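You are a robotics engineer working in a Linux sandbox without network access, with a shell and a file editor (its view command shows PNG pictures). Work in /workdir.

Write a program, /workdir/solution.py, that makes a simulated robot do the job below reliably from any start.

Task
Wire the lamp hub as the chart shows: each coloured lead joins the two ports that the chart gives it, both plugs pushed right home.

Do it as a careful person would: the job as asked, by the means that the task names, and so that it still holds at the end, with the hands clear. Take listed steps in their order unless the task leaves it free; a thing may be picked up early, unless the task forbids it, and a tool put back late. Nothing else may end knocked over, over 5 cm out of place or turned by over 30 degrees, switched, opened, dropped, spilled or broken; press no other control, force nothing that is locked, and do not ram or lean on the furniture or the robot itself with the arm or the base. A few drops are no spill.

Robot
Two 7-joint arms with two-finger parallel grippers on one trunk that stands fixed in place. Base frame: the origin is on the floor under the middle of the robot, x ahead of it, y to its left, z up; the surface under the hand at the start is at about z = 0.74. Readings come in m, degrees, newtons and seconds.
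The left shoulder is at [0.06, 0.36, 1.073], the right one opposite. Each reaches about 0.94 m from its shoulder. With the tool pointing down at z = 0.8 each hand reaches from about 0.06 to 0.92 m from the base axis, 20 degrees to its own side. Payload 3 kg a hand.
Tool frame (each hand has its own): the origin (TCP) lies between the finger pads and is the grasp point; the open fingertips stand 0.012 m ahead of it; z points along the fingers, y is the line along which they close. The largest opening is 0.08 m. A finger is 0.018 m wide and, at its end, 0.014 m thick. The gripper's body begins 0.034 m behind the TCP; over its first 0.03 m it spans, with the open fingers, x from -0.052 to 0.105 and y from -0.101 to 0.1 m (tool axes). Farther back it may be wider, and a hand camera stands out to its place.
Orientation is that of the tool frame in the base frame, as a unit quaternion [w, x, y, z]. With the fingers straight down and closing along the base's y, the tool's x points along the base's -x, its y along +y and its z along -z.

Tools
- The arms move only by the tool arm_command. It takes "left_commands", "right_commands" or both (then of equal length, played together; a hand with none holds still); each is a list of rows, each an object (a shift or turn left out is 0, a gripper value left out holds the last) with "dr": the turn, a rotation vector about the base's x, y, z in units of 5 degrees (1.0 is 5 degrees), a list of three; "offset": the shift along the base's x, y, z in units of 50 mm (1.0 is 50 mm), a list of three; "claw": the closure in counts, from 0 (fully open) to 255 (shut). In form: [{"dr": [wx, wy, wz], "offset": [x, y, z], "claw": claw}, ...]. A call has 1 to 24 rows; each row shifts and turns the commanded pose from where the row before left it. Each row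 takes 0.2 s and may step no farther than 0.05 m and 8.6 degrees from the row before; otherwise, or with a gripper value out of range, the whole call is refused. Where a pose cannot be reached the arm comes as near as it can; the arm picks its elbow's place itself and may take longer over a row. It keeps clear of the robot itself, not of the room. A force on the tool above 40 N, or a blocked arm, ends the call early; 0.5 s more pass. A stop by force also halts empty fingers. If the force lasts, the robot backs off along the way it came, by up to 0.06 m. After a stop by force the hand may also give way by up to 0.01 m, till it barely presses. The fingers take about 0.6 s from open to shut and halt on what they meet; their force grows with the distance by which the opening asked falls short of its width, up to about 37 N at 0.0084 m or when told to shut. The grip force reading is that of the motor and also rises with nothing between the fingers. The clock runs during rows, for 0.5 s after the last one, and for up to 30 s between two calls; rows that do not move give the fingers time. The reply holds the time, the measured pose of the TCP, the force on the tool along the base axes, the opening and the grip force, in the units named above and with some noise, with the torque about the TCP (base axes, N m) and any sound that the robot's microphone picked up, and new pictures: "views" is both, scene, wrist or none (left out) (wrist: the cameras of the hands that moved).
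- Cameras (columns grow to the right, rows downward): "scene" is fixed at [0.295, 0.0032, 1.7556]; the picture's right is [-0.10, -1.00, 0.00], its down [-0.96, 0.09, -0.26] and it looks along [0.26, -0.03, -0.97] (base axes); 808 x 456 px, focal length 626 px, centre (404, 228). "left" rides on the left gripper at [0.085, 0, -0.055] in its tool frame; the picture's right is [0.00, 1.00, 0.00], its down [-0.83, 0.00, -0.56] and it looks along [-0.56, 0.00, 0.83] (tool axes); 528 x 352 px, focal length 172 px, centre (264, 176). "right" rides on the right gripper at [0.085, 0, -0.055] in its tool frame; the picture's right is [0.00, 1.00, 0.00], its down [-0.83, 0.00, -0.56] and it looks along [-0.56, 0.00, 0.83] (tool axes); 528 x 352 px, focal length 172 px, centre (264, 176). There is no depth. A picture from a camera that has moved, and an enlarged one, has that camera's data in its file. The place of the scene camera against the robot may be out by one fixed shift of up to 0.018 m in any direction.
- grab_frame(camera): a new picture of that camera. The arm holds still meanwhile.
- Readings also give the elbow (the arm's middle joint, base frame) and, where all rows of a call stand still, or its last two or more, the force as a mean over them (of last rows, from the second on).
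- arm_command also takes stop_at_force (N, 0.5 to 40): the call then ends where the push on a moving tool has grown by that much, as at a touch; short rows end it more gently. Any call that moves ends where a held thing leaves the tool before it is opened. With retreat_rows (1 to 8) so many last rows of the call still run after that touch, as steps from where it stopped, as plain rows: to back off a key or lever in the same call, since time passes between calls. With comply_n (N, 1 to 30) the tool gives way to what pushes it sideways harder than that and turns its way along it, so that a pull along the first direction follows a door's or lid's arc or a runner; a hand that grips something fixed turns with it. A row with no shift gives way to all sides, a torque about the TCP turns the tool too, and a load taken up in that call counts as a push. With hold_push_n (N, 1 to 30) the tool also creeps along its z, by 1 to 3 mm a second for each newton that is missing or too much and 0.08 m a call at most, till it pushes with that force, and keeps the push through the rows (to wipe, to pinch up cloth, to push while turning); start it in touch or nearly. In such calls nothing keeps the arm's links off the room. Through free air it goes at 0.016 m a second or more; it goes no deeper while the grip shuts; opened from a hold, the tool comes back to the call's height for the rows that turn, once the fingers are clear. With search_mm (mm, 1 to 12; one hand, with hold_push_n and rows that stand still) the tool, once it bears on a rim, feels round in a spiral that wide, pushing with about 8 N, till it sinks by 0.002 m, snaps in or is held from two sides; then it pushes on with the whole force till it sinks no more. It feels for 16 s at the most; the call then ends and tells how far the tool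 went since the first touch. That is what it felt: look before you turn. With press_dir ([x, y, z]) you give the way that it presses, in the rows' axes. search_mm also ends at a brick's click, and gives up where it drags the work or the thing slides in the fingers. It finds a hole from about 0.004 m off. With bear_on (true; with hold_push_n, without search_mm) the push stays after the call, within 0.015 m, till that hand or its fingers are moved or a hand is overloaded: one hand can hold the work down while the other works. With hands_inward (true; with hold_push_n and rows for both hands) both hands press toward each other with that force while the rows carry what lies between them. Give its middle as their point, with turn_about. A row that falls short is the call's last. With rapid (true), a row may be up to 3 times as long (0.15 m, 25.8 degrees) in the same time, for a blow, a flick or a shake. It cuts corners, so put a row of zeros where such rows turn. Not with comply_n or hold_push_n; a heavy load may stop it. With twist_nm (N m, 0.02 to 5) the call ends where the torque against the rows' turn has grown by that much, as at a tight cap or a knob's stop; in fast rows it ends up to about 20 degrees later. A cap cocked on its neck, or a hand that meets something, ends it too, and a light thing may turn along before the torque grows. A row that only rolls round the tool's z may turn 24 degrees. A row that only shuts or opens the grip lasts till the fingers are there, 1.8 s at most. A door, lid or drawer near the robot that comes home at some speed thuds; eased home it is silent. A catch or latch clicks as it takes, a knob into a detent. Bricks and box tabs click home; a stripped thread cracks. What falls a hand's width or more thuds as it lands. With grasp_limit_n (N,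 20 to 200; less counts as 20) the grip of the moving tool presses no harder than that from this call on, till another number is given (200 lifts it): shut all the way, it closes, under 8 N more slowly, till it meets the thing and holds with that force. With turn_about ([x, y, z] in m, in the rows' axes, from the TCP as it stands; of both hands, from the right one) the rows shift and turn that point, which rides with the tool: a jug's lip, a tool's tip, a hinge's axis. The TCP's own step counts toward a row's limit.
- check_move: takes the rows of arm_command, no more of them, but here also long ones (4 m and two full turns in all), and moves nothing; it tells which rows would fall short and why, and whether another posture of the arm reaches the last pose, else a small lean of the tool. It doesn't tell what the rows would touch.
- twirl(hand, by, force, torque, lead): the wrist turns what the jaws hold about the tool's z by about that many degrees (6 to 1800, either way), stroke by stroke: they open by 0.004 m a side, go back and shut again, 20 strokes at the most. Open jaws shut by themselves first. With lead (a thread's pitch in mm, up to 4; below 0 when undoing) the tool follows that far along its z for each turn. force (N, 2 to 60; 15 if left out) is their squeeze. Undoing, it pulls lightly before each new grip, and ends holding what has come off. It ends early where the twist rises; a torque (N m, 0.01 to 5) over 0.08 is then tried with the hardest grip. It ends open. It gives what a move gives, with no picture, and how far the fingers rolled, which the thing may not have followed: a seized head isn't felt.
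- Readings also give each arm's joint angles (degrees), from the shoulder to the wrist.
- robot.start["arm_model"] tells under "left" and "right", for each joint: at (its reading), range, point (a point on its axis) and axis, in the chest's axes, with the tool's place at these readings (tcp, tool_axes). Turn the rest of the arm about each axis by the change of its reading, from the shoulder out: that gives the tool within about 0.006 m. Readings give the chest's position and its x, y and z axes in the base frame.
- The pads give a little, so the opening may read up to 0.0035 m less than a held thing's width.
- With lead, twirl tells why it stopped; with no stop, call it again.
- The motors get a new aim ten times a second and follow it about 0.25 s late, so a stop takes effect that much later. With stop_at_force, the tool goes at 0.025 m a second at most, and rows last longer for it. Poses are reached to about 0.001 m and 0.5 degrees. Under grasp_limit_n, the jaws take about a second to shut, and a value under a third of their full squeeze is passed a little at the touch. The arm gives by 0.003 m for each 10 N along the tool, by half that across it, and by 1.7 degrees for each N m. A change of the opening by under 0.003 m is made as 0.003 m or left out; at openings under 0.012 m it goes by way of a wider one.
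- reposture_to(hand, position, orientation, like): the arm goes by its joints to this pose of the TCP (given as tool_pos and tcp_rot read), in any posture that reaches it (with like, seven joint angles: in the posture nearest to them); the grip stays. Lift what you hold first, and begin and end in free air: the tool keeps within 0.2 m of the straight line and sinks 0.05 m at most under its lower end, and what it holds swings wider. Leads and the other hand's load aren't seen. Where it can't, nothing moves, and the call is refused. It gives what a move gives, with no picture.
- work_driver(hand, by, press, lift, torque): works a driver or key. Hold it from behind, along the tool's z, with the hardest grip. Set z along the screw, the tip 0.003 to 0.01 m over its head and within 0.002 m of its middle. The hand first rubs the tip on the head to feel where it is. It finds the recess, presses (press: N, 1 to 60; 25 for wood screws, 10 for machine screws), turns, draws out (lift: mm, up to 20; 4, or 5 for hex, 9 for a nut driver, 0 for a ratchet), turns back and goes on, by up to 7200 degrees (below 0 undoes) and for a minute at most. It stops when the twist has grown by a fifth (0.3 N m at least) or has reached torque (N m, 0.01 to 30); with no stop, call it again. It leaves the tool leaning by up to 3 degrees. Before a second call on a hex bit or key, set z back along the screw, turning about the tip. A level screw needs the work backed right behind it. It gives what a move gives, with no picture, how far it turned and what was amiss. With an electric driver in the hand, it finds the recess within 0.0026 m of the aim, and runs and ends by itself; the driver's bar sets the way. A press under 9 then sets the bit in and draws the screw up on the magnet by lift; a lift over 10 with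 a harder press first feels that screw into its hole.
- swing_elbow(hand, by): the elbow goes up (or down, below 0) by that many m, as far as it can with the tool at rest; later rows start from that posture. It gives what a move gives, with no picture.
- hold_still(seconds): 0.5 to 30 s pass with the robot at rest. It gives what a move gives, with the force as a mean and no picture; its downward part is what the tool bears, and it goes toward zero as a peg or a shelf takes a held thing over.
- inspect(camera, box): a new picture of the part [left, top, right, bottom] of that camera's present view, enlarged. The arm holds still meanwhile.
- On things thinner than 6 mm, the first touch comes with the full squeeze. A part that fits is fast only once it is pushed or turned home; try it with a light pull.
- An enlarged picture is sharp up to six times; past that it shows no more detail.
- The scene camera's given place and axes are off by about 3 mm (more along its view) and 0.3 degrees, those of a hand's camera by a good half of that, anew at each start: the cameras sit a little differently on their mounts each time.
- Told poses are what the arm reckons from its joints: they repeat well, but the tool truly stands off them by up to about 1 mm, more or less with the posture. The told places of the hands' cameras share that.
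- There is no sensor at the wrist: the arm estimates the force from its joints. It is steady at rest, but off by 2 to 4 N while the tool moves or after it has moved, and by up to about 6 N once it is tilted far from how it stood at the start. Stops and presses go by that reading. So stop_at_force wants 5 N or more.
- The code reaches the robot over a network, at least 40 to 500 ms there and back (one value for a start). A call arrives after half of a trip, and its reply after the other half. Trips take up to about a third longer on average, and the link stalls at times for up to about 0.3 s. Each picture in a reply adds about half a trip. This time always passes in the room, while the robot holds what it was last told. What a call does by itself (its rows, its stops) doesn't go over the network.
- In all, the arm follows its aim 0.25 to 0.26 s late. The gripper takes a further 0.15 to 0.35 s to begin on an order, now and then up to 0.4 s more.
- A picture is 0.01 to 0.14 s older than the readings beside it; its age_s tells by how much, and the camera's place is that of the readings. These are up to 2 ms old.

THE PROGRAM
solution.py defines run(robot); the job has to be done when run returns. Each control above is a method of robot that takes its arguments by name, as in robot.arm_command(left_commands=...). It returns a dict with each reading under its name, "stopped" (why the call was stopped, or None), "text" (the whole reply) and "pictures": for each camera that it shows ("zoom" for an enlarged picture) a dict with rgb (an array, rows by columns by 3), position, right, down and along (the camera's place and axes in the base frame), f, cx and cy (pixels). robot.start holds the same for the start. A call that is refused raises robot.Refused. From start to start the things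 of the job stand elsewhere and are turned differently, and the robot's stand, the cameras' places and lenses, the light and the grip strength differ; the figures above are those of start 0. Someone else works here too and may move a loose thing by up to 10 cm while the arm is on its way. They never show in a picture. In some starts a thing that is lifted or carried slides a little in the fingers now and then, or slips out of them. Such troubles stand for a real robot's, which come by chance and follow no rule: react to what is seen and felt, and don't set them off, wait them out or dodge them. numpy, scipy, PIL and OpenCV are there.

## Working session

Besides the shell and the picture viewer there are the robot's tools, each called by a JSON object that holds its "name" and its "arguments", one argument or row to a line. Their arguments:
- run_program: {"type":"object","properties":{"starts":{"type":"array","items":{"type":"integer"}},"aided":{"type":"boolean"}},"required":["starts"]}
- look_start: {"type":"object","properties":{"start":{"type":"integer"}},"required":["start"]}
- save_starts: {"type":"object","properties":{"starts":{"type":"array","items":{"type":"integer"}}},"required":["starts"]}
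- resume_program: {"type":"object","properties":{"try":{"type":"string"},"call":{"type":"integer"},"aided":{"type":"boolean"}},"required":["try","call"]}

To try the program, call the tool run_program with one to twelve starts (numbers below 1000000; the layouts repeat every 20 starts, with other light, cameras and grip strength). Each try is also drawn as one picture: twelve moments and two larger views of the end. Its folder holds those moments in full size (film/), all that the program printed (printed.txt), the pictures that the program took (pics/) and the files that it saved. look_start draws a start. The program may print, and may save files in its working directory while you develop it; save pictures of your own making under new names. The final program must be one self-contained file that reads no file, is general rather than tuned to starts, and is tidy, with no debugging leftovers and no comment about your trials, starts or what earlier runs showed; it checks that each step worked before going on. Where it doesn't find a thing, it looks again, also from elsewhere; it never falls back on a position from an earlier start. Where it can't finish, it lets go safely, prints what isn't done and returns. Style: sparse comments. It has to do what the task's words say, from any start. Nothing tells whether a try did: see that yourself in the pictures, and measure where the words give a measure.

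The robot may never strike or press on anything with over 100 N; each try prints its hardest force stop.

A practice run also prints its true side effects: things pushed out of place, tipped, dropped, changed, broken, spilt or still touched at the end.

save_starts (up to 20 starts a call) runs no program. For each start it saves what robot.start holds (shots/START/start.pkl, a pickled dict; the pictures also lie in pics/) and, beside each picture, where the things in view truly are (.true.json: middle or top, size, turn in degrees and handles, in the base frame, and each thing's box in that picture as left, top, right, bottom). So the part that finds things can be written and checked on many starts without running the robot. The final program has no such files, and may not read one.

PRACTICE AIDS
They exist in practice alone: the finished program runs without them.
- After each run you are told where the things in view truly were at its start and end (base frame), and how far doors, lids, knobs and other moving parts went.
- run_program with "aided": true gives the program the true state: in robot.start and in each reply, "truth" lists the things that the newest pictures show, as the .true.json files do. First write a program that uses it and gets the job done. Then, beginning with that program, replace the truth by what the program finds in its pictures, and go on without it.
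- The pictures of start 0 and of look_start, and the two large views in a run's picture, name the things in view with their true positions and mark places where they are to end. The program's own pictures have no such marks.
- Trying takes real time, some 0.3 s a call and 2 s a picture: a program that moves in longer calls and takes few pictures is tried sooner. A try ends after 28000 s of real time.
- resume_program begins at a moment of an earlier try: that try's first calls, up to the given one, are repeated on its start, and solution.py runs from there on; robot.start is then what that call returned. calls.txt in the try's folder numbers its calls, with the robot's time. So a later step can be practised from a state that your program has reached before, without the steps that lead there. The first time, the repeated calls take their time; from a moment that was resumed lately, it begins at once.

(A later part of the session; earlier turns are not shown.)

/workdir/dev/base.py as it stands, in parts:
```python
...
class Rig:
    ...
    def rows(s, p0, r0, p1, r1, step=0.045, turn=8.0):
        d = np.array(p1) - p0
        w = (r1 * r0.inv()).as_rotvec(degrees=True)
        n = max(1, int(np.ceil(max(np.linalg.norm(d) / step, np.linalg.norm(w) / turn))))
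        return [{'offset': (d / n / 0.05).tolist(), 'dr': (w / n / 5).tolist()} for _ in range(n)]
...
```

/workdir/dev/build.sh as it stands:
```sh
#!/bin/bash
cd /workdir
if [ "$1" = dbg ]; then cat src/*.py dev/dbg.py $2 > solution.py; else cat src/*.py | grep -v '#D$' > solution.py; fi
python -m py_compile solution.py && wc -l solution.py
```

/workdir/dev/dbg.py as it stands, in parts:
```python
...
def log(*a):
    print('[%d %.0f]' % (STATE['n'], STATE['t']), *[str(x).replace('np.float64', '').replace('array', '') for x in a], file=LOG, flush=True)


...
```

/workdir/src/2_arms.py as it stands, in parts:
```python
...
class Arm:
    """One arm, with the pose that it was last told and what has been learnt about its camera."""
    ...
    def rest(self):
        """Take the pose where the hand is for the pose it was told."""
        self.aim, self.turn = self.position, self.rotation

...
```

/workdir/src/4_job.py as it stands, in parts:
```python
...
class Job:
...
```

View /workdir/v/a.png

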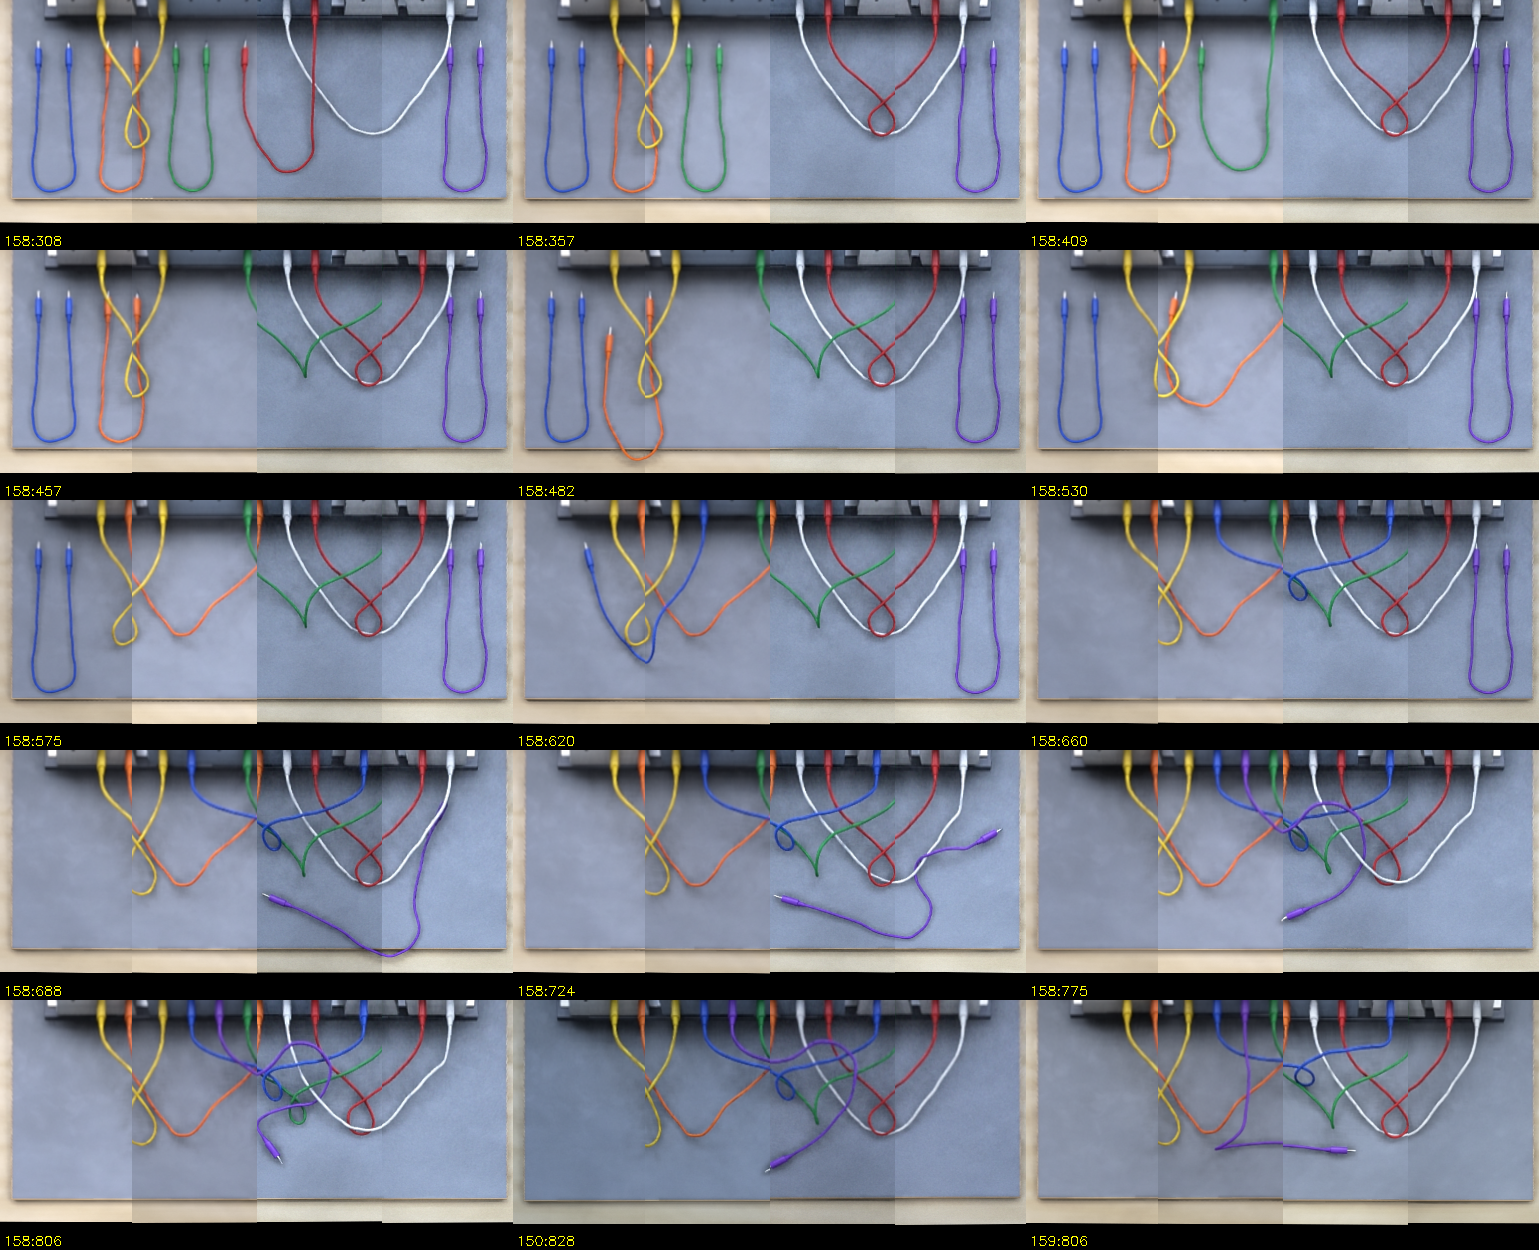

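```bash
cd /workdir; grep -h "SETBACK" runs/0*/log.txt | sed 's/^\[[0-9 ]*\] //' | sed -E 's/(red|green|blue|white|yellow|orange|purple)/X/; s/stopped: .*/stopped/' | sort | uniq -c | sort -rn; grep -l -E "slipped" runs/0*/log.txt; grep -c "left the\|leaves the\|left its\|no longer" runs/0*/log.txt | grep -v ':0'; grep -h -o "heard: [a-z ,]*" runs/0*/log.txt | sort | uniq -c
```

```text
    129 SETBACK no X plug was seen from close by
     91 SETBACK a X plug was not found
     44 SETBACK no loose X plug was seen from close by
     40 SETBACK the hub was not found again
     28 SETBACK the X lead is caught
     23 SETBACK the fingers met something beside the X plug
     19 SETBACK the X plug has moved
     15 SETBACK the right hand fell short
      7 SETBACK the left hand was stopped
      5 SETBACK the right hand was stopped
      4 SETBACK the X plug did not stay in its port
      2 SETBACK the fingers did not shut on the X plug alone
      2 heard: pop
    488 heard: snap
     10 heard: snap 
    442 heard: snap w 
      3 heard: thud
```

```bash
cd /workdir; python -m pyflakes --version; python -m pylint --version
```

```text
python3.13: No module named pyflakes
python3.13: No module named pylint
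```

```bash
cd /workdir; cat > dev/inject.py <<'EOF'


# practice only: open the fingers now and then while a plug is carried, to exercise the recovery
TIME_CAP = 3300
DROP = {'on': None, 'rng': None, 'count': 0}
_send, _carry = Arm.send, Job.carry


def send(self, rows, **options):
    if DROP['rng'] is None:
        DROP['rng'] = np.random.default_rng(int(self.robot.start['pictures']['left']['rgb'].astype(np.int64).sum()))
    rng = DROP['rng']
    if DROP['on'] is self and len(rows) > 1 and DROP['count'] < 3 and rng.random() < 0.05:
        DROP['on'] = None
        DROP['count'] += 1
        _send(self, rows[:rng.integers(1, len(rows) + 1)], **options)
        log('NOTE drop', self.side, self.position)
        _send(self, [{'claw': 190}, {}, {}])
        _send(self, [{'claw': 255}])
        self.rest()
        return False
    return _send(self, rows, **options)


def carry(self, arm, *a):
    DROP['on'] = arm
    try:
        return _carry(self, arm, *a)
    finally:
        DROP['on'] = None


Arm.send, Job.carry = send, carry
EOF
dev/build.sh dbg dev/inject.py
```

```text
1546 solution.py
```

{"name": "run_program", "arguments": {
  "starts": [160,161,162,164,167,168,169,171,174,176,177,178]
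}}

```text
start 160: the program ran to its end; ended at 1773 s after 983 calls; force stops 1, the hardest at 40 N; side effects: none; picture: runs/016_start160/film.png
truly, at the start (base frame, m): yellow lead middle [0.444, -0.178, 0.752]; yellow jack plug middle [0.57, -0.152, 0.755], turned -89.0 degrees; yellow jack plug middle [0.571, -0.2, 0.755], turned -89.0 degrees; blue lead middle [0.438, 0.262, 0.752]; blue jack plug middle [0.563, 0.288, 0.755], turned -89.0 degrees; blue jack plug middle [0.564, 0.24, 0.755], turned -89.0 degrees; purple lead middle [0.448, -0.398, 0.752]; purple jack plug middle [0.574, -0.372, 0.755], turned -89.0 degrees; purple jack plug middle [0.574, -0.42, 0.755], turned -89.0 degrees; green lead middle [0.441, 0.042, 0.752]; green jack plug middle [0.567, 0.068, 0.755], turned -89.0 degrees; green jack plug middle [0.568, 0.02, 0.755], turned -89.0 degrees; orange lead middle [0.439, 0.152, 0.752]; orange jack plug middle [0.565, 0.178, 0.755], turned -89.0 degrees; orange jack plug middle [0.566, 0.13, 0.755], turned -89.0 degrees; white lead middle [0.446, -0.288, 0.752]
truly, at the end (base frame, m): yellow lead middle [0.508, 0.135, 0.776]; yellow jack plug middle [0.619, 0.194, 0.786], turned 91.0 degrees; yellow jack plug middle [0.62, 0.085, 0.786], turned -90.0 degrees; blue lead middle [0.545, -0.094, 0.779]; blue jack plug middle [0.621, 0.045, 0.786], turned -89.0 degrees; blue jack plug middle [0.625, -0.225, 0.786], turned -91.0 degrees; purple lead middle [0.53, 0.111, 0.79]; purple jack plug middle [0.622, 0.005, 0.786], turned 91.0 degrees; purple jack plug middle [0.619, 0.235, 0.786], turned 91.0 degrees; green lead middle [0.527, -0.147, 0.777]; green jack plug middle [0.625, -0.265, 0.786], turned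 -90.0 degrees; green jack plug middle [0.623, -0.036, 0.786], turned -88.0 degrees; orange lead middle [0.522, 0.051, 0.779]; orange jack plug middle [0.622, -0.075, 0.786], turned -90.0 degrees; orange jack plug middle [0.619, 0.155, 0.786], turned 91.0 degrees; white lead middle [0.517, -0.245, 0.767]
All leads are wired as the chart shows.

start 161: the program ran to its end; ended at 1815 s after 989 calls; force stops 0; side effects: none; picture: runs/016_start161/film.png
truly, at the start (base frame, m): yellow lead middle [0.49, -0.093, 0.752]; yellow jack plug middle [0.616, -0.07, 0.755], turned -90.0 degrees; yellow jack plug middle [0.616, -0.118, 0.755], turned -90.0 degrees; blue lead middle [0.493, 0.347, 0.752]; blue jack plug middle [0.619, 0.37, 0.755], turned -90.0 degrees; blue jack plug middle [0.619, 0.322, 0.755], turned -90.0 degrees; purple lead middle [0.488, -0.313, 0.752]; purple jack plug middle [0.615, -0.29, 0.755], turned -90.0 degrees; purple jack plug middle [0.614, -0.338, 0.755], turned -90.0 degrees; green lead middle [0.492, 0.127, 0.752]; green jack plug middle [0.618, 0.15, 0.755], turned -90.0 degrees; green jack plug middle [0.617, 0.102, 0.755], turned -90.0 degrees; orange lead middle [0.492, 0.237, 0.752]; orange jack plug middle [0.618, 0.26, 0.755], turned -90.0 degrees; orange jack plug middle [0.618, 0.212, 0.755], turned -90.0 degrees; white lead middle [0.489, -0.203, 0.752]
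truly, at the end (base frame, m): yellow lead middle [0.563, 0.218, 0.775]; yellow jack plug middle [0.674, 0.276, 0.786], turned 90.0 degrees; yellow jack plug middle [0.674, 0.166, 0.786], turned -91.0 degrees; blue lead middle [0.604, -0.01, 0.785]; blue jack plug middle [0.673, 0.126, 0.786], turned -89.0 degrees; blue jack plug middle [0.672, -0.144, 0.786], turned 89.0 degrees; purple lead middle [0.583, 0.203, 0.782]; purple jack plug middle [0.672, 0.086, 0.786], turned 89.0 degrees; purple jack plug middle [0.674, 0.316, 0.786], turned -90.0 degrees; green lead middle [0.574, -0.064, 0.778]; green jack plug middle [0.673, -0.184, 0.786], turned -91.0 degrees; green jack plug middle [0.673, 0.046, 0.786], turned -89.0 degrees; orange lead middle [0.565, 0.128, 0.776]; orange jack plug middle [0.672, 0.006, 0.786], turned -91.0 degrees; orange jack plug middle [0.674, 0.236, 0.786], turned 90.0 degrees; white lead middle [0.564, -0.162, 0.767]
All leads are wired as the chart shows.

start 162: the program ran to its end; ended at 1472 s after 899 calls; force stops 0; side effects: none; picture: runs/016_start162/film.png
truly, at the start (base frame, m): yellow lead middle [0.393, -0.038, 0.752]; yellow jack plug middle [0.519, -0.013, 0.755], turned -90.0 degrees; yellow jack plug middle [0.519, -0.061, 0.755], turned -90.0 degrees; blue lead middle [0.391, 0.402, 0.752]; blue jack plug middle [0.517, 0.427, 0.755], turned -90.0 degrees; blue jack plug middle [0.517, 0.379, 0.755], turned -90.0 degrees; purple lead middle [0.394, -0.258, 0.752]; purple jack plug middle [0.52, -0.233, 0.755], turned -90.0 degrees; purple jack plug middle [0.52, -0.281, 0.755], turned -90.0 degrees; green lead middle [0.392, 0.182, 0.752]; green jack plug middle [0.518, 0.207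, 0.755], turned -90.0 degrees; green jack plug middle [0.518, 0.159, 0.755], turned -90.0 degrees; orange lead middle [0.391, 0.292, 0.752]; orange jack plug middle [0.517, 0.317, 0.755], turned -90.0 degrees; orange jack plug middle [0.517, 0.269, 0.755], turned -90.0 degrees; white lead middle [0.394, -0.148, 0.752]
truly, at the end (base frame, m): yellow lead middle [0.46, 0.278, 0.773]; yellow jack plug middle [0.569, 0.334, 0.786], turned 90.0 degrees; yellow jack plug middle [0.57, 0.224, 0.786], turned -90.0 degrees; blue lead middle [0.502, 0.047, 0.785]; blue jack plug middle [0.57, 0.184, 0.786], turned -89.0 degrees; blue jack plug middle [0.572, -0.086, 0.786], turned 90.0 degrees; purple lead middle [0.484, 0.263, 0.784]; purple jack plug middle [0.571, 0.144, 0.786], turned 90.0 degrees; purple jack plug middle [0.568, 0.374, 0.786], turned -90.0 degrees; green lead middle [0.475, -0.007, 0.778]; green jack plug middle [0.572, -0.126, 0.786], turned -90.0 degrees; green jack plug middle [0.571, 0.104, 0.786], turned -89.0 degrees; orange lead middle [0.467, 0.188, 0.779]; orange jack plug middle [0.571, 0.064, 0.786], turned -90.0 degrees; orange jack plug middle [0.57, 0.294, 0.786], turned 90.0 degrees; white lead middle [0.464, -0.104, 0.767]
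All leads are wired as the chart shows.

start 164: the program ran to its end; ended at 1842 s after 1063 calls; force stops 0; side effects: none; picture: runs/016_start164/film.png
truly, at the start (base frame, m): yellow lead middle [0.444, -0.035, 0.752]; yellow jack plug middle [0.57, -0.01, 0.755], turned -90.0 degrees; yellow jack plug middle [0.57, -0.058, 0.755], turned -90.0 degrees; blue lead middle [0.442, 0.405, 0.752]; blue jack plug middle [0.568, 0.43, 0.755], turned -90.0 degrees; blue jack plug middle [0.568, 0.382, 0.755], turned -90.0 degrees; purple lead middle [0.445, -0.255, 0.752]; purple jack plug middle [0.571, -0.23, 0.755], turned -90.0 degrees; purple jack plug middle [0.572, -0.278, 0.755], turned -90.0 degrees; green lead middle [0.443, 0.185, 0.752]; green jack plug middle [0.569, 0.21, 0.755], turned -90.0 degrees; green jack plug middle [0.569, 0.162, 0.755], turned -90.0 degrees; orange lead middle [0.442, 0.295, 0.752]; orange jack plug middle [0.568, 0.32, 0.755], turned -90.0 degrees; orange jack plug middle [0.569, 0.272, 0.755], turned -90.0 degrees; white lead middle [0.445, -0.145, 0.752]
truly, at the end (base frame, m): yellow lead middle [0.522, 0.264, 0.785]; yellow jack plug middle [0.622, 0.337, 0.786], turned -88.0 degrees; yellow jack plug middle [0.622, 0.227, 0.786], turned -89.0 degrees; blue lead middle [0.556, 0.046, 0.786]; blue jack plug middle [0.622, 0.186, 0.786], turned -89.0 degrees; blue jack plug middle [0.625, -0.083, 0.786], turned 90.0 degrees; purple lead middle [0.532, 0.265, 0.779]; purple jack plug middle [0.623, 0.147, 0.786], turned 90.0 degrees; purple jack plug middle [0.622, 0.377, 0.786], turned 90.0 degrees; green lead middle [0.525, -0.005, 0.778]; green jack plug middle [0.625, -0.123,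 0.786], turned -90.0 degrees; green jack plug middle [0.624, 0.107, 0.786], turned -89.0 degrees; orange lead middle [0.533, 0.204, 0.78]; orange jack plug middle [0.624, 0.067, 0.786], turned -91.0 degrees; orange jack plug middle [0.622, 0.296, 0.786], turned -89.0 degrees; white lead middle [0.516, -0.101, 0.767]
All leads are wired as the chart shows.

start 167: the program ran to its end; ended at 2288 s after 1277 calls; force stops 1, the hardest at 40 N; side effects: none; picture: runs/016_start167/film.png
truly, at the start (base frame, m): yellow lead middle [0.498, -0.126, 0.752]; yellow jack plug middle [0.624, -0.102, 0.755], turned -90.0 degrees; yellow jack plug middle [0.625, -0.149, 0.755], turned -90.0 degrees; blue lead middle [0.496, 0.314, 0.752]; blue jack plug middle [0.622, 0.339, 0.755], turned -90.0 degrees; blue jack plug middle [0.623, 0.291, 0.755], turned -90.0 degrees; purple lead middle [0.499, -0.346, 0.752]; purple jack plug middle [0.625, -0.321, 0.755], turned -90.0 degrees; purple jack plug middle [0.626, -0.369, 0.755], turned -90.0 degrees; green lead middle [0.498, 0.094, 0.752]; green jack plug middle [0.623, 0.119, 0.755], turned -90.0 degrees; green jack plug middle [0.624, 0.071, 0.755], turned -90.0 degrees; orange lead middle [0.497, 0.204, 0.752]; orange jack plug middle [0.623, 0.228, 0.755], turned -90.0 degrees; orange jack plug middle [0.623, 0.181, 0.755], turned -90.0 degrees; white lead middle [0.499, -0.236, 0.752]
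truly, at the end (base frame, m): yellow lead middle [0.582, 0.175, 0.776]; yellow jack plug middle [0.677, 0.244, 0.786], turned -101.0 degrees; yellow jack plug middle [0.677, 0.134, 0.786], turned -90.0 degrees; blue lead middle [0.598, -0.033, 0.788]; blue jack plug middle [0.677, 0.094, 0.786], turned -89.0 degrees; blue jack plug middle [0.679, -0.175, 0.786], turned 89.0 degrees; purple lead middle [0.596, 0.168, 0.782]; purple jack plug middle [0.679, 0.054, 0.786], turned 90.0 degrees; purple jack plug middle [0.677, 0.284, 0.786], turned 90.0 degrees; green lead middle [0.58, -0.096, 0.778]; green jack plug middle [0.679, -0.215, 0.786], turned -90.0 degrees; green jack plug middle [0.679, 0.014, 0.786], turned -89.0 degrees; orange lead middle [0.599, 0.087, 0.773]; orange jack plug middle [0.678, -0.026, 0.786], turned -90.0 degrees; orange jack plug middle [0.678, 0.204, 0.786], turned 91.0 degrees; white lead middle [0.57, -0.195, 0.766]
All leads are wired as the chart shows.

start 168: the program ran to its end; ended at 3301 s after 1999 calls; force stops 0; side effects: none; picture: runs/016_start168/film.png
truly, at the start (base frame, m): yellow lead middle [0.487, -0.097, 0.752]; yellow jack plug middle [0.614, -0.073, 0.755], turned -90.0 degrees; yellow jack plug middle [0.613, -0.121, 0.755], turned -90.0 degrees; blue lead middle [0.488, 0.343, 0.752]; blue jack plug middle [0.615, 0.367, 0.755], turned -90.0 degrees; blue jack plug middle [0.614, 0.319, 0.755], turned -90.0 degrees; purple lead middle [0.487, -0.317, 0.752]; purple jack plug middle [0.613, -0.293, 0.755], turned -90.0 degrees; purple jack plug middle [0.613, -0.341, 0.755], turned -90.0 degrees; green lead middle [0.488, 0.123, 0.752]; green jack plug middle [0.614,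 0.147, 0.755], turned -90.0 degrees; green jack plug middle [0.614, 0.099, 0.755], turned -90.0 degrees; orange lead middle [0.488, 0.233, 0.752]; orange jack plug middle [0.614, 0.257, 0.755], turned -90.0 degrees; orange jack plug middle [0.614, 0.209, 0.755], turned -90.0 degrees; white lead middle [0.487, -0.207, 0.752]
truly, at the end (base frame, m): yellow lead middle [0.412, 0.265, 0.728]; yellow jack plug middle [0.321, 0.295, 0.577], turned -78.0 degrees; yellow jack plug middle [0.615, 0.238, 0.786], turned -89.0 degrees; blue lead middle [0.517, 0.055, 0.781]; blue jack plug middle [0.622, -0.072, 0.786], turned 91.0 degrees; blue jack plug middle [0.615, 0.198, 0.786], turned -89.0 degrees; purple lead middle [0.534, 0.278, 0.774]; purple jack plug middle [0.617, 0.158, 0.786], turned 91.0 degrees; purple jack plug middle [0.612, 0.388, 0.786], turned -88.0 degrees; green lead middle [0.511, 0.007, 0.774]; green jack plug middle [0.623, -0.112, 0.786], turned -89.0 degrees; green jack plug middle [0.617, 0.118, 0.785], turned 91.0 degrees; orange lead middle [0.503, 0.184, 0.766]; orange jack plug middle [0.613, 0.308, 0.786], turned -88.0 degrees; orange jack plug middle [0.619, 0.078, 0.786], turned -89.0 degrees; white lead middle [0.518, -0.098, 0.774]

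start 169: the program ran to its end; ended at 1946 s after 1005 calls; force stops 1, the hardest at 44 N; side effects: none; picture: runs/016_start169/film.png
truly, at the start (base frame, m): yellow lead middle [0.39, 0.004, 0.752]; yellow jack plug middle [0.516, 0.028, 0.755], turned -90.0 degrees; yellow jack plug middle [0.517, -0.02, 0.755], turned -90.0 degrees; blue lead middle [0.388, 0.444, 0.752]; blue jack plug middle [0.514, 0.468, 0.755], turned -90.0 degrees; blue jack plug middle [0.515, 0.42, 0.755], turned -90.0 degrees; purple lead middle [0.391, -0.216, 0.752]; purple jack plug middle [0.517, -0.192, 0.755], turned -90.0 degrees; purple jack plug middle [0.517, -0.24, 0.755], turned -90.0 degrees; green lead middle [0.39, 0.224, 0.752]; green jack plug middle [0.515, 0.248, 0.755], turned -90.0 degrees; green jack plug middle [0.516, 0.2, 0.755], turned -90.0 degrees; orange lead middle [0.389, 0.334, 0.752]; orange jack plug middle [0.515, 0.358, 0.755], turned -90.0 degrees; orange jack plug middle [0.515, 0.31, 0.755], turned -90.0 degrees; white lead middle [0.391, -0.106, 0.752]
truly, at the end (base frame, m): yellow lead middle [0.458, 0.312, 0.774]; yellow jack plug middle [0.569, 0.375, 0.786], turned 91.0 degrees; yellow jack plug middle [0.57, 0.265, 0.786], turned -90.0 degrees; blue lead middle [0.499, 0.088, 0.784]; blue jack plug middle [0.57, 0.225, 0.786], turned -89.0 degrees; blue jack plug middle [0.571, -0.045, 0.786], turned 90.0 degrees; purple lead middle [0.481, 0.301, 0.79]; purple jack plug middle [0.569, 0.185, 0.786], turned -90.0 degrees; purple jack plug middle [0.568, 0.415, 0.786], turned 91.0 degrees; green lead middle [0.471, 0.034, 0.778]; green jack plug middle [0.57, -0.084, 0.786], turned -90.0 degrees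; green jack plug middle [0.569, 0.145, 0.786], turned -89.0 degrees; orange lead middle [0.46, 0.227, 0.775]; orange jack plug middle [0.57, 0.105, 0.786], turned -90.0 degrees; orange jack plug middle [0.569, 0.335, 0.786], turned 90.0 degrees; white lead middle [0.463, -0.064, 0.766]
All leads are wired as the chart shows.

start 171: the program ran to its end; ended at 2342 s after 1124 calls; force stops 0; side effects: none; picture: runs/016_start171/film.png
truly, at the start (base frame, m): yellow lead middle [0.54, -0.062, 0.752]; yellow jack plug middle [0.666, -0.038, 0.755], turned -90.0 degrees; yellow jack plug middle [0.666, -0.086, 0.755], turned -90.0 degrees; blue lead middle [0.538, 0.378, 0.752]; blue jack plug middle [0.665, 0.402, 0.755], turned -90.0 degrees; blue jack plug middle [0.665, 0.355, 0.755], turned -90.0 degrees; purple lead middle [0.541, -0.282, 0.752]; purple jack plug middle [0.667, -0.258, 0.755], turned -90.0 degrees; purple jack plug middle [0.667, -0.306, 0.755], turned -90.0 degrees; green lead middle [0.54, 0.158, 0.752]; green jack plug middle [0.665, 0.182, 0.755], turned -90.0 degrees; green jack plug middle [0.666, 0.134, 0.755], turned -90.0 degrees; orange lead middle [0.539, 0.268, 0.752]; orange jack plug middle [0.665, 0.292, 0.755], turned -90.0 degrees; orange jack plug middle [0.665, 0.244, 0.755], turned -90.0 degrees; white lead middle [0.541, -0.172, 0.752]
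truly, at the end (base frame, m): yellow lead middle [0.611, 0.245, 0.776]; yellow jack plug middle [0.722, 0.309, 0.786], turned 91.0 degrees; yellow jack plug middle [0.721, 0.199, 0.786], turned -90.0 degrees; blue lead middle [0.654, 0.021, 0.782]; blue jack plug middle [0.723, 0.159, 0.786], turned -89.0 degrees; blue jack plug middle [0.724, -0.111, 0.786], turned 91.0 degrees; purple lead middle [0.618, 0.22, 0.779]; purple jack plug middle [0.723, 0.119, 0.786], turned -89.0 degrees; purple jack plug middle [0.721, 0.349, 0.786], turned -89.0 degrees; green lead middle [0.632, -0.034, 0.775]; green jack plug middle [0.725, -0.151, 0.786], turned -90.0 degrees; green jack plug middle [0.724, 0.079, 0.786], turned -89.0 degrees; orange lead middle [0.62, 0.168, 0.777]; orange jack plug middle [0.723, 0.039, 0.786], turned -90.0 degrees; orange jack plug middle [0.721, 0.269, 0.786], turned 90.0 degrees; white lead middle [0.616, -0.129, 0.767]
All leads are wired as the chart shows.

start 174: the program ran to its end; ended at 1545 s after 921 calls; force stops 0; side effects: none; picture: runs/016_start174/film.png
truly, at the start (base frame, m): yellow lead middle [0.392, -0.01, 0.752]; yellow jack plug middle [0.518, 0.014, 0.755], turned -90.0 degrees; yellow jack plug middle [0.518, -0.034, 0.755], turned -90.0 degrees; blue lead middle [0.392, 0.43, 0.752]; blue jack plug middle [0.518, 0.454, 0.755], turned -90.0 degrees; blue jack plug middle [0.518, 0.406, 0.755], turned -90.0 degrees; purple lead middle [0.392, -0.23, 0.752]; purple jack plug middle [0.519, -0.206, 0.755], turned -90.0 degrees; purple jack plug middle [0.519, -0.254, 0.755], turned -90.0 degrees; green lead middle [0.392, 0.21, 0.752]; green jack plug middle [0.518, 0.234, 0.755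], turned -90.0 degrees; green jack plug middle [0.518, 0.186, 0.755], turned -90.0 degrees; orange lead middle [0.392, 0.32, 0.752]; orange jack plug middle [0.518, 0.344, 0.755], turned -90.0 degrees; orange jack plug middle [0.518, 0.296, 0.755], turned -90.0 degrees; white lead middle [0.393, -0.12, 0.752]
truly, at the end (base frame, m): yellow lead middle [0.46, 0.297, 0.773]; yellow jack plug middle [0.572, 0.361, 0.786], turned 91.0 degrees; yellow jack plug middle [0.571, 0.251, 0.786], turned -90.0 degrees; blue lead middle [0.502, 0.075, 0.784]; blue jack plug middle [0.572, 0.211, 0.786], turned -89.0 degrees; blue jack plug middle [0.572, -0.059, 0.786], turned 90.0 degrees; purple lead middle [0.481, 0.28, 0.791]; purple jack plug middle [0.571, 0.171, 0.786], turned 90.0 degrees; purple jack plug middle [0.572, 0.401, 0.786], turned 90.0 degrees; green lead middle [0.474, 0.02, 0.778]; green jack plug middle [0.573, -0.099, 0.786], turned -91.0 degrees; green jack plug middle [0.573, 0.131, 0.786], turned -89.0 degrees; orange lead middle [0.474, 0.22, 0.781]; orange jack plug middle [0.572, 0.091, 0.786], turned -91.0 degrees; orange jack plug middle [0.572, 0.321, 0.786], turned 90.0 degrees; white lead middle [0.463, -0.077, 0.766]
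All leads are wired as the chart shows.

start 176: the program ran to its end; ended at 1430 s after 854 calls; force stops 1, the hardest at 40 N; side effects: none; picture: runs/016_start176/film.png
truly, at the start (base frame, m): yellow lead middle [0.494, -0.075, 0.752]; yellow jack plug middle [0.621, -0.052, 0.755], turned -90.0 degrees; yellow jack plug middle [0.62, -0.1, 0.755], turned -90.0 degrees; blue lead middle [0.496, 0.365, 0.752]; blue jack plug middle [0.623, 0.388, 0.755], turned -90.0 degrees; blue jack plug middle [0.622, 0.34, 0.755], turned -90.0 degrees; purple lead middle [0.493, -0.295, 0.752]; purple jack plug middle [0.619, -0.272, 0.755], turned -90.0 degrees; purple jack plug middle [0.619, -0.32, 0.755], turned -90.0 degrees; green lead middle [0.495, 0.145, 0.752]; green jack plug middle [0.622, 0.168, 0.755], turned -90.0 degrees; green jack plug middle [0.621, 0.12, 0.755], turned -90.0 degrees; orange lead middle [0.496, 0.255, 0.752]; orange jack plug middle [0.622, 0.278, 0.755], turned -90.0 degrees; orange jack plug middle [0.622, 0.23, 0.755], turned -90.0 degrees; white lead middle [0.494, -0.185, 0.752]
truly, at the end (base frame, m): yellow lead middle [0.562, 0.244, 0.773]; yellow jack plug middle [0.675, 0.294, 0.786], turned 90.0 degrees; yellow jack plug middle [0.675, 0.184, 0.786], turned -91.0 degrees; blue lead middle [0.604, 0.008, 0.784]; blue jack plug middle [0.674, 0.144, 0.786], turned -90.0 degrees; blue jack plug middle [0.673, -0.126, 0.786], turned 89.0 degrees; purple lead middle [0.591, 0.226, 0.78]; purple jack plug middle [0.674, 0.105, 0.786], turned 89.0 degrees; green lead middle [0.576, -0.046, 0.778]; green jack plug middle [0.673, -0.165, 0.786], turned -91.0 degrees; green jack plug middle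 [0.674, 0.064, 0.786], turned -90.0 degrees; orange lead middle [0.57, 0.149, 0.778]; orange jack plug middle [0.674, 0.024, 0.786], turned -91.0 degrees; orange jack plug middle [0.675, 0.254, 0.786], turned 90.0 degrees; white lead middle [0.565, -0.142, 0.766]; white jack plug middle [0.673, -0.016, 0.786], turned -90.0 degrees
All leads are wired as the chart shows.

start 177: the program ran to its end; ended at 1452 s after 882 calls; force stops 1, the hardest at 40 N; side effects: none; picture: runs/016_start177/film.png
truly, at the start (base frame, m): yellow lead middle [0.495, -0.076, 0.752]; yellow jack plug middle [0.622, -0.053, 0.755], turned -90.0 degrees; yellow jack plug middle [0.621, -0.101, 0.755], turned -91.0 degrees; blue lead middle [0.499, 0.364, 0.752]; blue jack plug middle [0.626, 0.387, 0.755], turned -91.0 degrees; blue jack plug middle [0.625, 0.339, 0.755], turned -91.0 degrees; purple lead middle [0.493, -0.296, 0.752]; purple jack plug middle [0.62, -0.273, 0.755], turned -90.0 degrees; purple jack plug middle [0.619, -0.321, 0.755], turned -91.0 degrees; green lead middle [0.498, 0.144, 0.752]; green jack plug middle [0.624, 0.167, 0.755], turned -91.0 degrees; green jack plug middle [0.623, 0.119, 0.755], turned -91.0 degrees; orange lead middle [0.498, 0.254, 0.752]; orange jack plug middle [0.625, 0.277, 0.755], turned -90.0 degrees; orange jack plug middle [0.624, 0.229, 0.755], turned -91.0 degrees; white lead middle [0.495, -0.186, 0.752]
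truly, at the end (base frame, m): yellow lead middle [0.567, 0.227, 0.769]; yellow jack plug middle [0.678, 0.292, 0.786], turned 90.0 degrees; yellow jack plug middle [0.677, 0.183, 0.786], turned -91.0 degrees; blue lead middle [0.605, 0.006, 0.784]; blue jack plug middle [0.677, 0.142, 0.786], turned -90.0 degrees; blue jack plug middle [0.673, -0.127, 0.786], turned 89.0 degrees; purple lead middle [0.59, 0.224, 0.78]; purple jack plug middle [0.676, 0.103, 0.786], turned 89.0 degrees; purple jack plug middle [0.679, 0.332, 0.786], turned 90.0 degrees; green lead middle [0.576, -0.048, 0.778]; green jack plug middle [0.673, -0.167, 0.786], turned -91.0 degrees; green jack plug middle [0.675, 0.062, 0.786], turned -90.0 degrees; orange lead middle [0.571, 0.148, 0.778]; orange jack plug middle [0.675, 0.023, 0.786], turned -91.0 degrees; orange jack plug middle [0.677, 0.252, 0.786], turned 90.0 degrees; white lead middle [0.565, -0.145, 0.766]
All leads are wired as the chart shows.

start 178: the program ran to its end; ended at 1647 s after 909 calls; force stops 0; side effects: none; picture: runs/016_start178/film.png
truly, at the start (base frame, m): yellow lead middle [0.392, -0.182, 0.752]; yellow jack plug middle [0.518, -0.159, 0.755], turned -90.0 degrees; yellow jack plug middle [0.518, -0.206, 0.755], turned -90.0 degrees; blue lead middle [0.392, 0.257, 0.752]; blue jack plug middle [0.518, 0.282, 0.755], turned -90.0 degrees; blue jack plug middle [0.518, 0.234, 0.755], turned -90.0 degrees; purple lead middle [0.392, -0.402, 0.752]; purple jack plug middle [0.518, -0.379, 0.755], turned -90.0 degrees; purple jack plug middle [0.518, -0.426, 0.755], turned -90.0 degrees; green lead middle [0.392, 0.037, 0.752]; green jack plug middle [0.518, 0.061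, 0.755], turned -90.0 degrees; green jack plug middle [0.518, 0.014, 0.755], turned -90.0 degrees; orange lead middle [0.392, 0.148, 0.752]; orange jack plug middle [0.518, 0.171, 0.755], turned -90.0 degrees; orange jack plug middle [0.518, 0.124, 0.755], turned -90.0 degrees; white lead middle [0.392, -0.293, 0.752]
truly, at the end (base frame, m): yellow lead middle [0.461, 0.122, 0.777]; yellow jack plug middle [0.572, 0.187, 0.786], turned 90.0 degrees; yellow jack plug middle [0.572, 0.077, 0.786], turned -91.0 degrees; blue lead middle [0.494, -0.095, 0.779]; blue jack plug middle [0.571, 0.037, 0.786], turned -89.0 degrees; blue jack plug middle [0.571, -0.233, 0.786], turned 89.0 degrees; purple lead middle [0.481, 0.106, 0.789]; purple jack plug middle [0.572, -0.003, 0.786], turned 90.0 degrees; purple jack plug middle [0.572, 0.227, 0.786], turned 90.0 degrees; green lead middle [0.473, -0.153, 0.778]; green jack plug middle [0.571, -0.273, 0.786], turned -91.0 degrees; green jack plug middle [0.571, -0.043, 0.786], turned -89.0 degrees; orange lead middle [0.473, 0.047, 0.78]; orange jack plug middle [0.571, -0.083, 0.786], turned -91.0 degrees; orange jack plug middle [0.572, 0.147, 0.786], turned 90.0 degrees; white lead middle [0.463, -0.252, 0.767]
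All leads are wired as the chart shows.
```

```bash
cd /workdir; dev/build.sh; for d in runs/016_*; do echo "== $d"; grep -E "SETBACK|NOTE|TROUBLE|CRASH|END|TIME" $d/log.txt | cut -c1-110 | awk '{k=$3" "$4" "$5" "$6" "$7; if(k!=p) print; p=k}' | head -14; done
```

```text
1420 solution.py
== runs/016_start160
[218 380] NOTE drop right [ 0.5393 -0.1874  0.8501]
[220 383] SETBACK the white plug slipped out of the fingers
[244 422] NOTE drop left [ 0.5403 -0.1338  0.8507]
[246 425] SETBACK the white plug slipped out of the fingers
[683 1213] NOTE drop right [ 0.584 -0.226  0.821]
[685 1216] SETBACK the blue plug slipped out of the fingers
[708 1256] NOTE hop
[983 1772] END set()
== runs/016_start161
[220 394] NOTE drop right [ 0.582  -0.1416  0.8503]
[222 397] SETBACK the white plug slipped out of the fingers
[341 596] NOTE drop right [0.6135 0.041  0.7727]
[343 599] SETBACK the red plug slipped out of the fingers
[440 790] NOTE drop right [0.5854 0.0738 0.8505]
[442 794] SETBACK the green plug slipped out of the fingers
[989 1815] END set()
== runs/016_start162
[363 572] NOTE drop right [0.5085 0.1026 0.8353]
[365 575] SETBACK the green plug slipped out of the fingers
[899 1472] END set()
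== runs/016_start164
[125 205] NOTE drop left [0.577  0.3359 0.8205]
[127 208] SETBACK the yellow plug slipped out of the fingers
[150 248] NOTE hop
[527 870] NOTE drop right [0.5432 0.2133 0.8248]
[529 873] SETBACK the green plug slipped out of the fingers
[1063 1842] END set()
== runs/016_start167
[121 206] NOTE drop left [0.594  0.1377 0.8507]
[123 208] SETBACK the yellow plug slipped out of the fingers
[145 245] NOTE hop
[172 295] SETBACK the fingers did not shut on the yellow plug alone
[195 331] NOTE hop
[294 498] SETBACK no loose yellow plug was seen from close by
[315 535] NOTE hop
[602 1058] NOTE drop right [0.6354 0.0161 0.8193]
[604 1060] SETBACK the green plug slipped out of the fingers
[856 1508] NOTE drop left [0.6177 0.2051 0.8344]
[858 1511] SETBACK the orange plug slipped out of the fingers
[1277 2288] END set()
== runs/016_start168
[124 204] NOTE drop left [0.6058 0.2733 0.8351]
[126 207] SETBACK the yellow plug slipped out of the fingers
[148 245] NOTE hop
[166 280] SETBACK no loose yellow plug was seen from close by
[317 528] SETBACK the right hand fell short
[343 567] SETBACK no loose yellow plug was seen from close by
[407 668] SETBACK no loose white plug was seen from close by
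[792 1291] SETBACK the fingers met something beside the orange plug
[969 1591] NOTE drop left [0.5711 0.3831 0.8006]
[971 1593] SETBACK the blue plug slipped out of the fingers
[1118 1903] SETBACK the right hand was stopped: stopped in row 6 (right hand): the held thing left the tool; t
[1390 2366] SETBACK the fingers did not shut on the yellow plug alone
[1411 2399] NOTE hop
[1438 2453] SETBACK the fingers did not shut on the yellow plug alone
== runs/016_start169
[548 1023] NOTE drop left [0.5137 0.2953 0.7723]
[550 1026] SETBACK the orange plug slipped out of the fingers
[747 1429] NOTE drop left [ 0.4848 -0.2402  0.8509]
[749 1433] SETBACK the purple plug slipped out of the fingers
[861 1689] NOTE drop left [0.5081 0.1847 0.8351]
[863 1692] SETBACK the purple plug slipped out of the fingers
[1005 1946] END set()
== runs/016_start171
[714 1494] NOTE drop right [ 0.6816 -0.1112  0.8177]
[716 1497] SETBACK the blue plug slipped out of the fingers
[911 1914] SETBACK no loose purple plug was seen from close by
[939 1967] NOTE hop
[964 2016] SETBACK the left hand was stopped: stopped in row 2 (left hand): the force on the tool changed by a
[986 2060] NOTE hop
[1124 2342] END set()
== runs/016_start174
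[921 1545] END set()
== runs/016_start176
[854 1430] END set()
== runs/016_start177
[648 1062] NOTE drop right [0.4924 0.0423 0.8247]
[650 1065] SETBACK the blue plug slipped out of the fingers
[882 1452] END set()
== runs/016_start178
[909 1647] END set()
```

```bash
cd /workdir; python dev/sum.py '016_start168' | cut -c1-220 | head -50
```

```text
===== 016_start168
59 yellow (-138,65,0) L P3 nograsp 14N g3:-0.4
107 yellow (-74,64,-36) L P1 nograsp
124 204s NOTE drop left [0.6058 0.2733 0.8351] **the yellow plug slipped out of the fingers@126
135 yellow (253,55,66) L P1 nograsp got-cord
148 245s NOTE hop
159 yellow (183,70,109) L P1 **no loose yellow plug was seen from close by@166
179 yellow (226,110,-150) L P1 **no loose yellow plug was seen from close by@186
194 yellow (241,55,116) L P1 **no loose yellow plug was seen from close by@201
210 yellow (203,97,44) L P1 **no loose yellow plug was seen from close by@217
226 yellow (224,59,96) L P1 **no loose yellow plug was seen from close by@233
243 yellow (174,51,80) L P1 **no loose yellow plug was seen from close by@250
259 yellow (202,43,10) L P1 **no loose yellow plug was seen from close by@266
274 yellow (146,78,-165) L P1 **no loose yellow plug was seen from close by@281
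289 yellow (142,46,-188) L P1 **no loose yellow plug was seen from close by@296
304 yellow (131,63,-183) R (-99,118) nograsp **the right hand fell short@317
336 yellow (186,53,-112) L P1 **no loose yellow plug was seen from close by@343
351 white (-312,34,4) R P8 nograsp {-3 0 2 0 4 0.99} 12N g8:-0.6
399 white (-72,38,12) R P13 **no loose white plug was seen from close by@407
433 white (-262,35,-14) R P13 nograsp {-3 -0 1 0 0 0.94} miss search 16N g13:-0.8
482 red (-100,31,8) R P12 nograsp 12N g12:-0.3
528 red (-49,29,16) R P9 nograsp nograsp got-cord
558 red (-41,166,74) R P9 nograsp 16N g9:-0.5
607 green (63,31,12) R P11 nograsp 21N g11:-0.9
656 green (-3,35,13) R P6 nograsp {-1 -0 2 0 0 1.08} 19N g6:-0.4
710 orange (125,31,10) R P7 nograsp got-cord
734 orange (113,119,16) L P7 nograsp 8N g7:-0.8
780 orange (180,31,19) L P2 nograsp **the fingers met something beside the orange plug@792
804 orange (180,31,17) L P2 nograsp nograsp got-cord
835 orange (140,125,28) L P2 nograsp 12N g2:-0.4
884 blue (237,32,11) L P4 nograsp got-cord
908 blue (240,110,37) L P4 nograsp 13N g4:-0.0
954 blue (292,32,12) L (3,202) nograsp
969 1591s NOTE drop left [0.5711 0.3831 0.8006] **the blue plug slipped out of the fingers@971
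982 blue (293,35,22) L (-119,218) nograsp got-cord
1008 blue (287,117,20) L (-119,222) nograsp <thud@1028>
1038 blue (-82,186,-71) R P10 nograsp got-cord
1063 blue (-10,204,-92) R P10 nograsp got-barrel
1093 blue (2,216,-81) R P10 nograsp got-barrel <thud@1118> **the right hand was stopped: stopped in row 6 (right hand): the@1118
1126 blue (-180,163,-24) R P10 nograsp 17N g10:-1.0
1174 purple (-384,29,0) R (-309,176) nograsp
1204 purple (-430,34,-12) R (-107,228) nograsp
1234 purple (-290,177,-22) L P5 nograsp 12N g5:-1.5
1281 purple (-107,212,-90) L P0 nograsp 22N g0:-2.1 g0:-1.0 g1:6.0(s0.23) g1:6.5(s0.23) g2:0.3 g3:0.3 g4:1.5 g5:-0.7 g6:0.4 g7:-0.5 g8:-0.8 g9:-0.1 g10:-0.7 g11:-0.5 g12:0.2 g13:-0.1
1366 2327s home [0, 2, 3, 4, 5, 6, 7, 8, 9, 10, 11, 12, 13] proud []
1374 yellow (348,193,-20) L P1 nograsp got-barrel **the fingers did not shut on the yellow plug alone@1390
1398 yellow (349,193,-19) L P1 nograsp got-cord
1411 2399s NOTE hop
1422 yellow (356,227,-17) L P1 nograsp got-barrel **the fingers did not shut on the yellow plug alone@1438
1446 yellow (362,225,-12) L P1 nograsp got-cord
```

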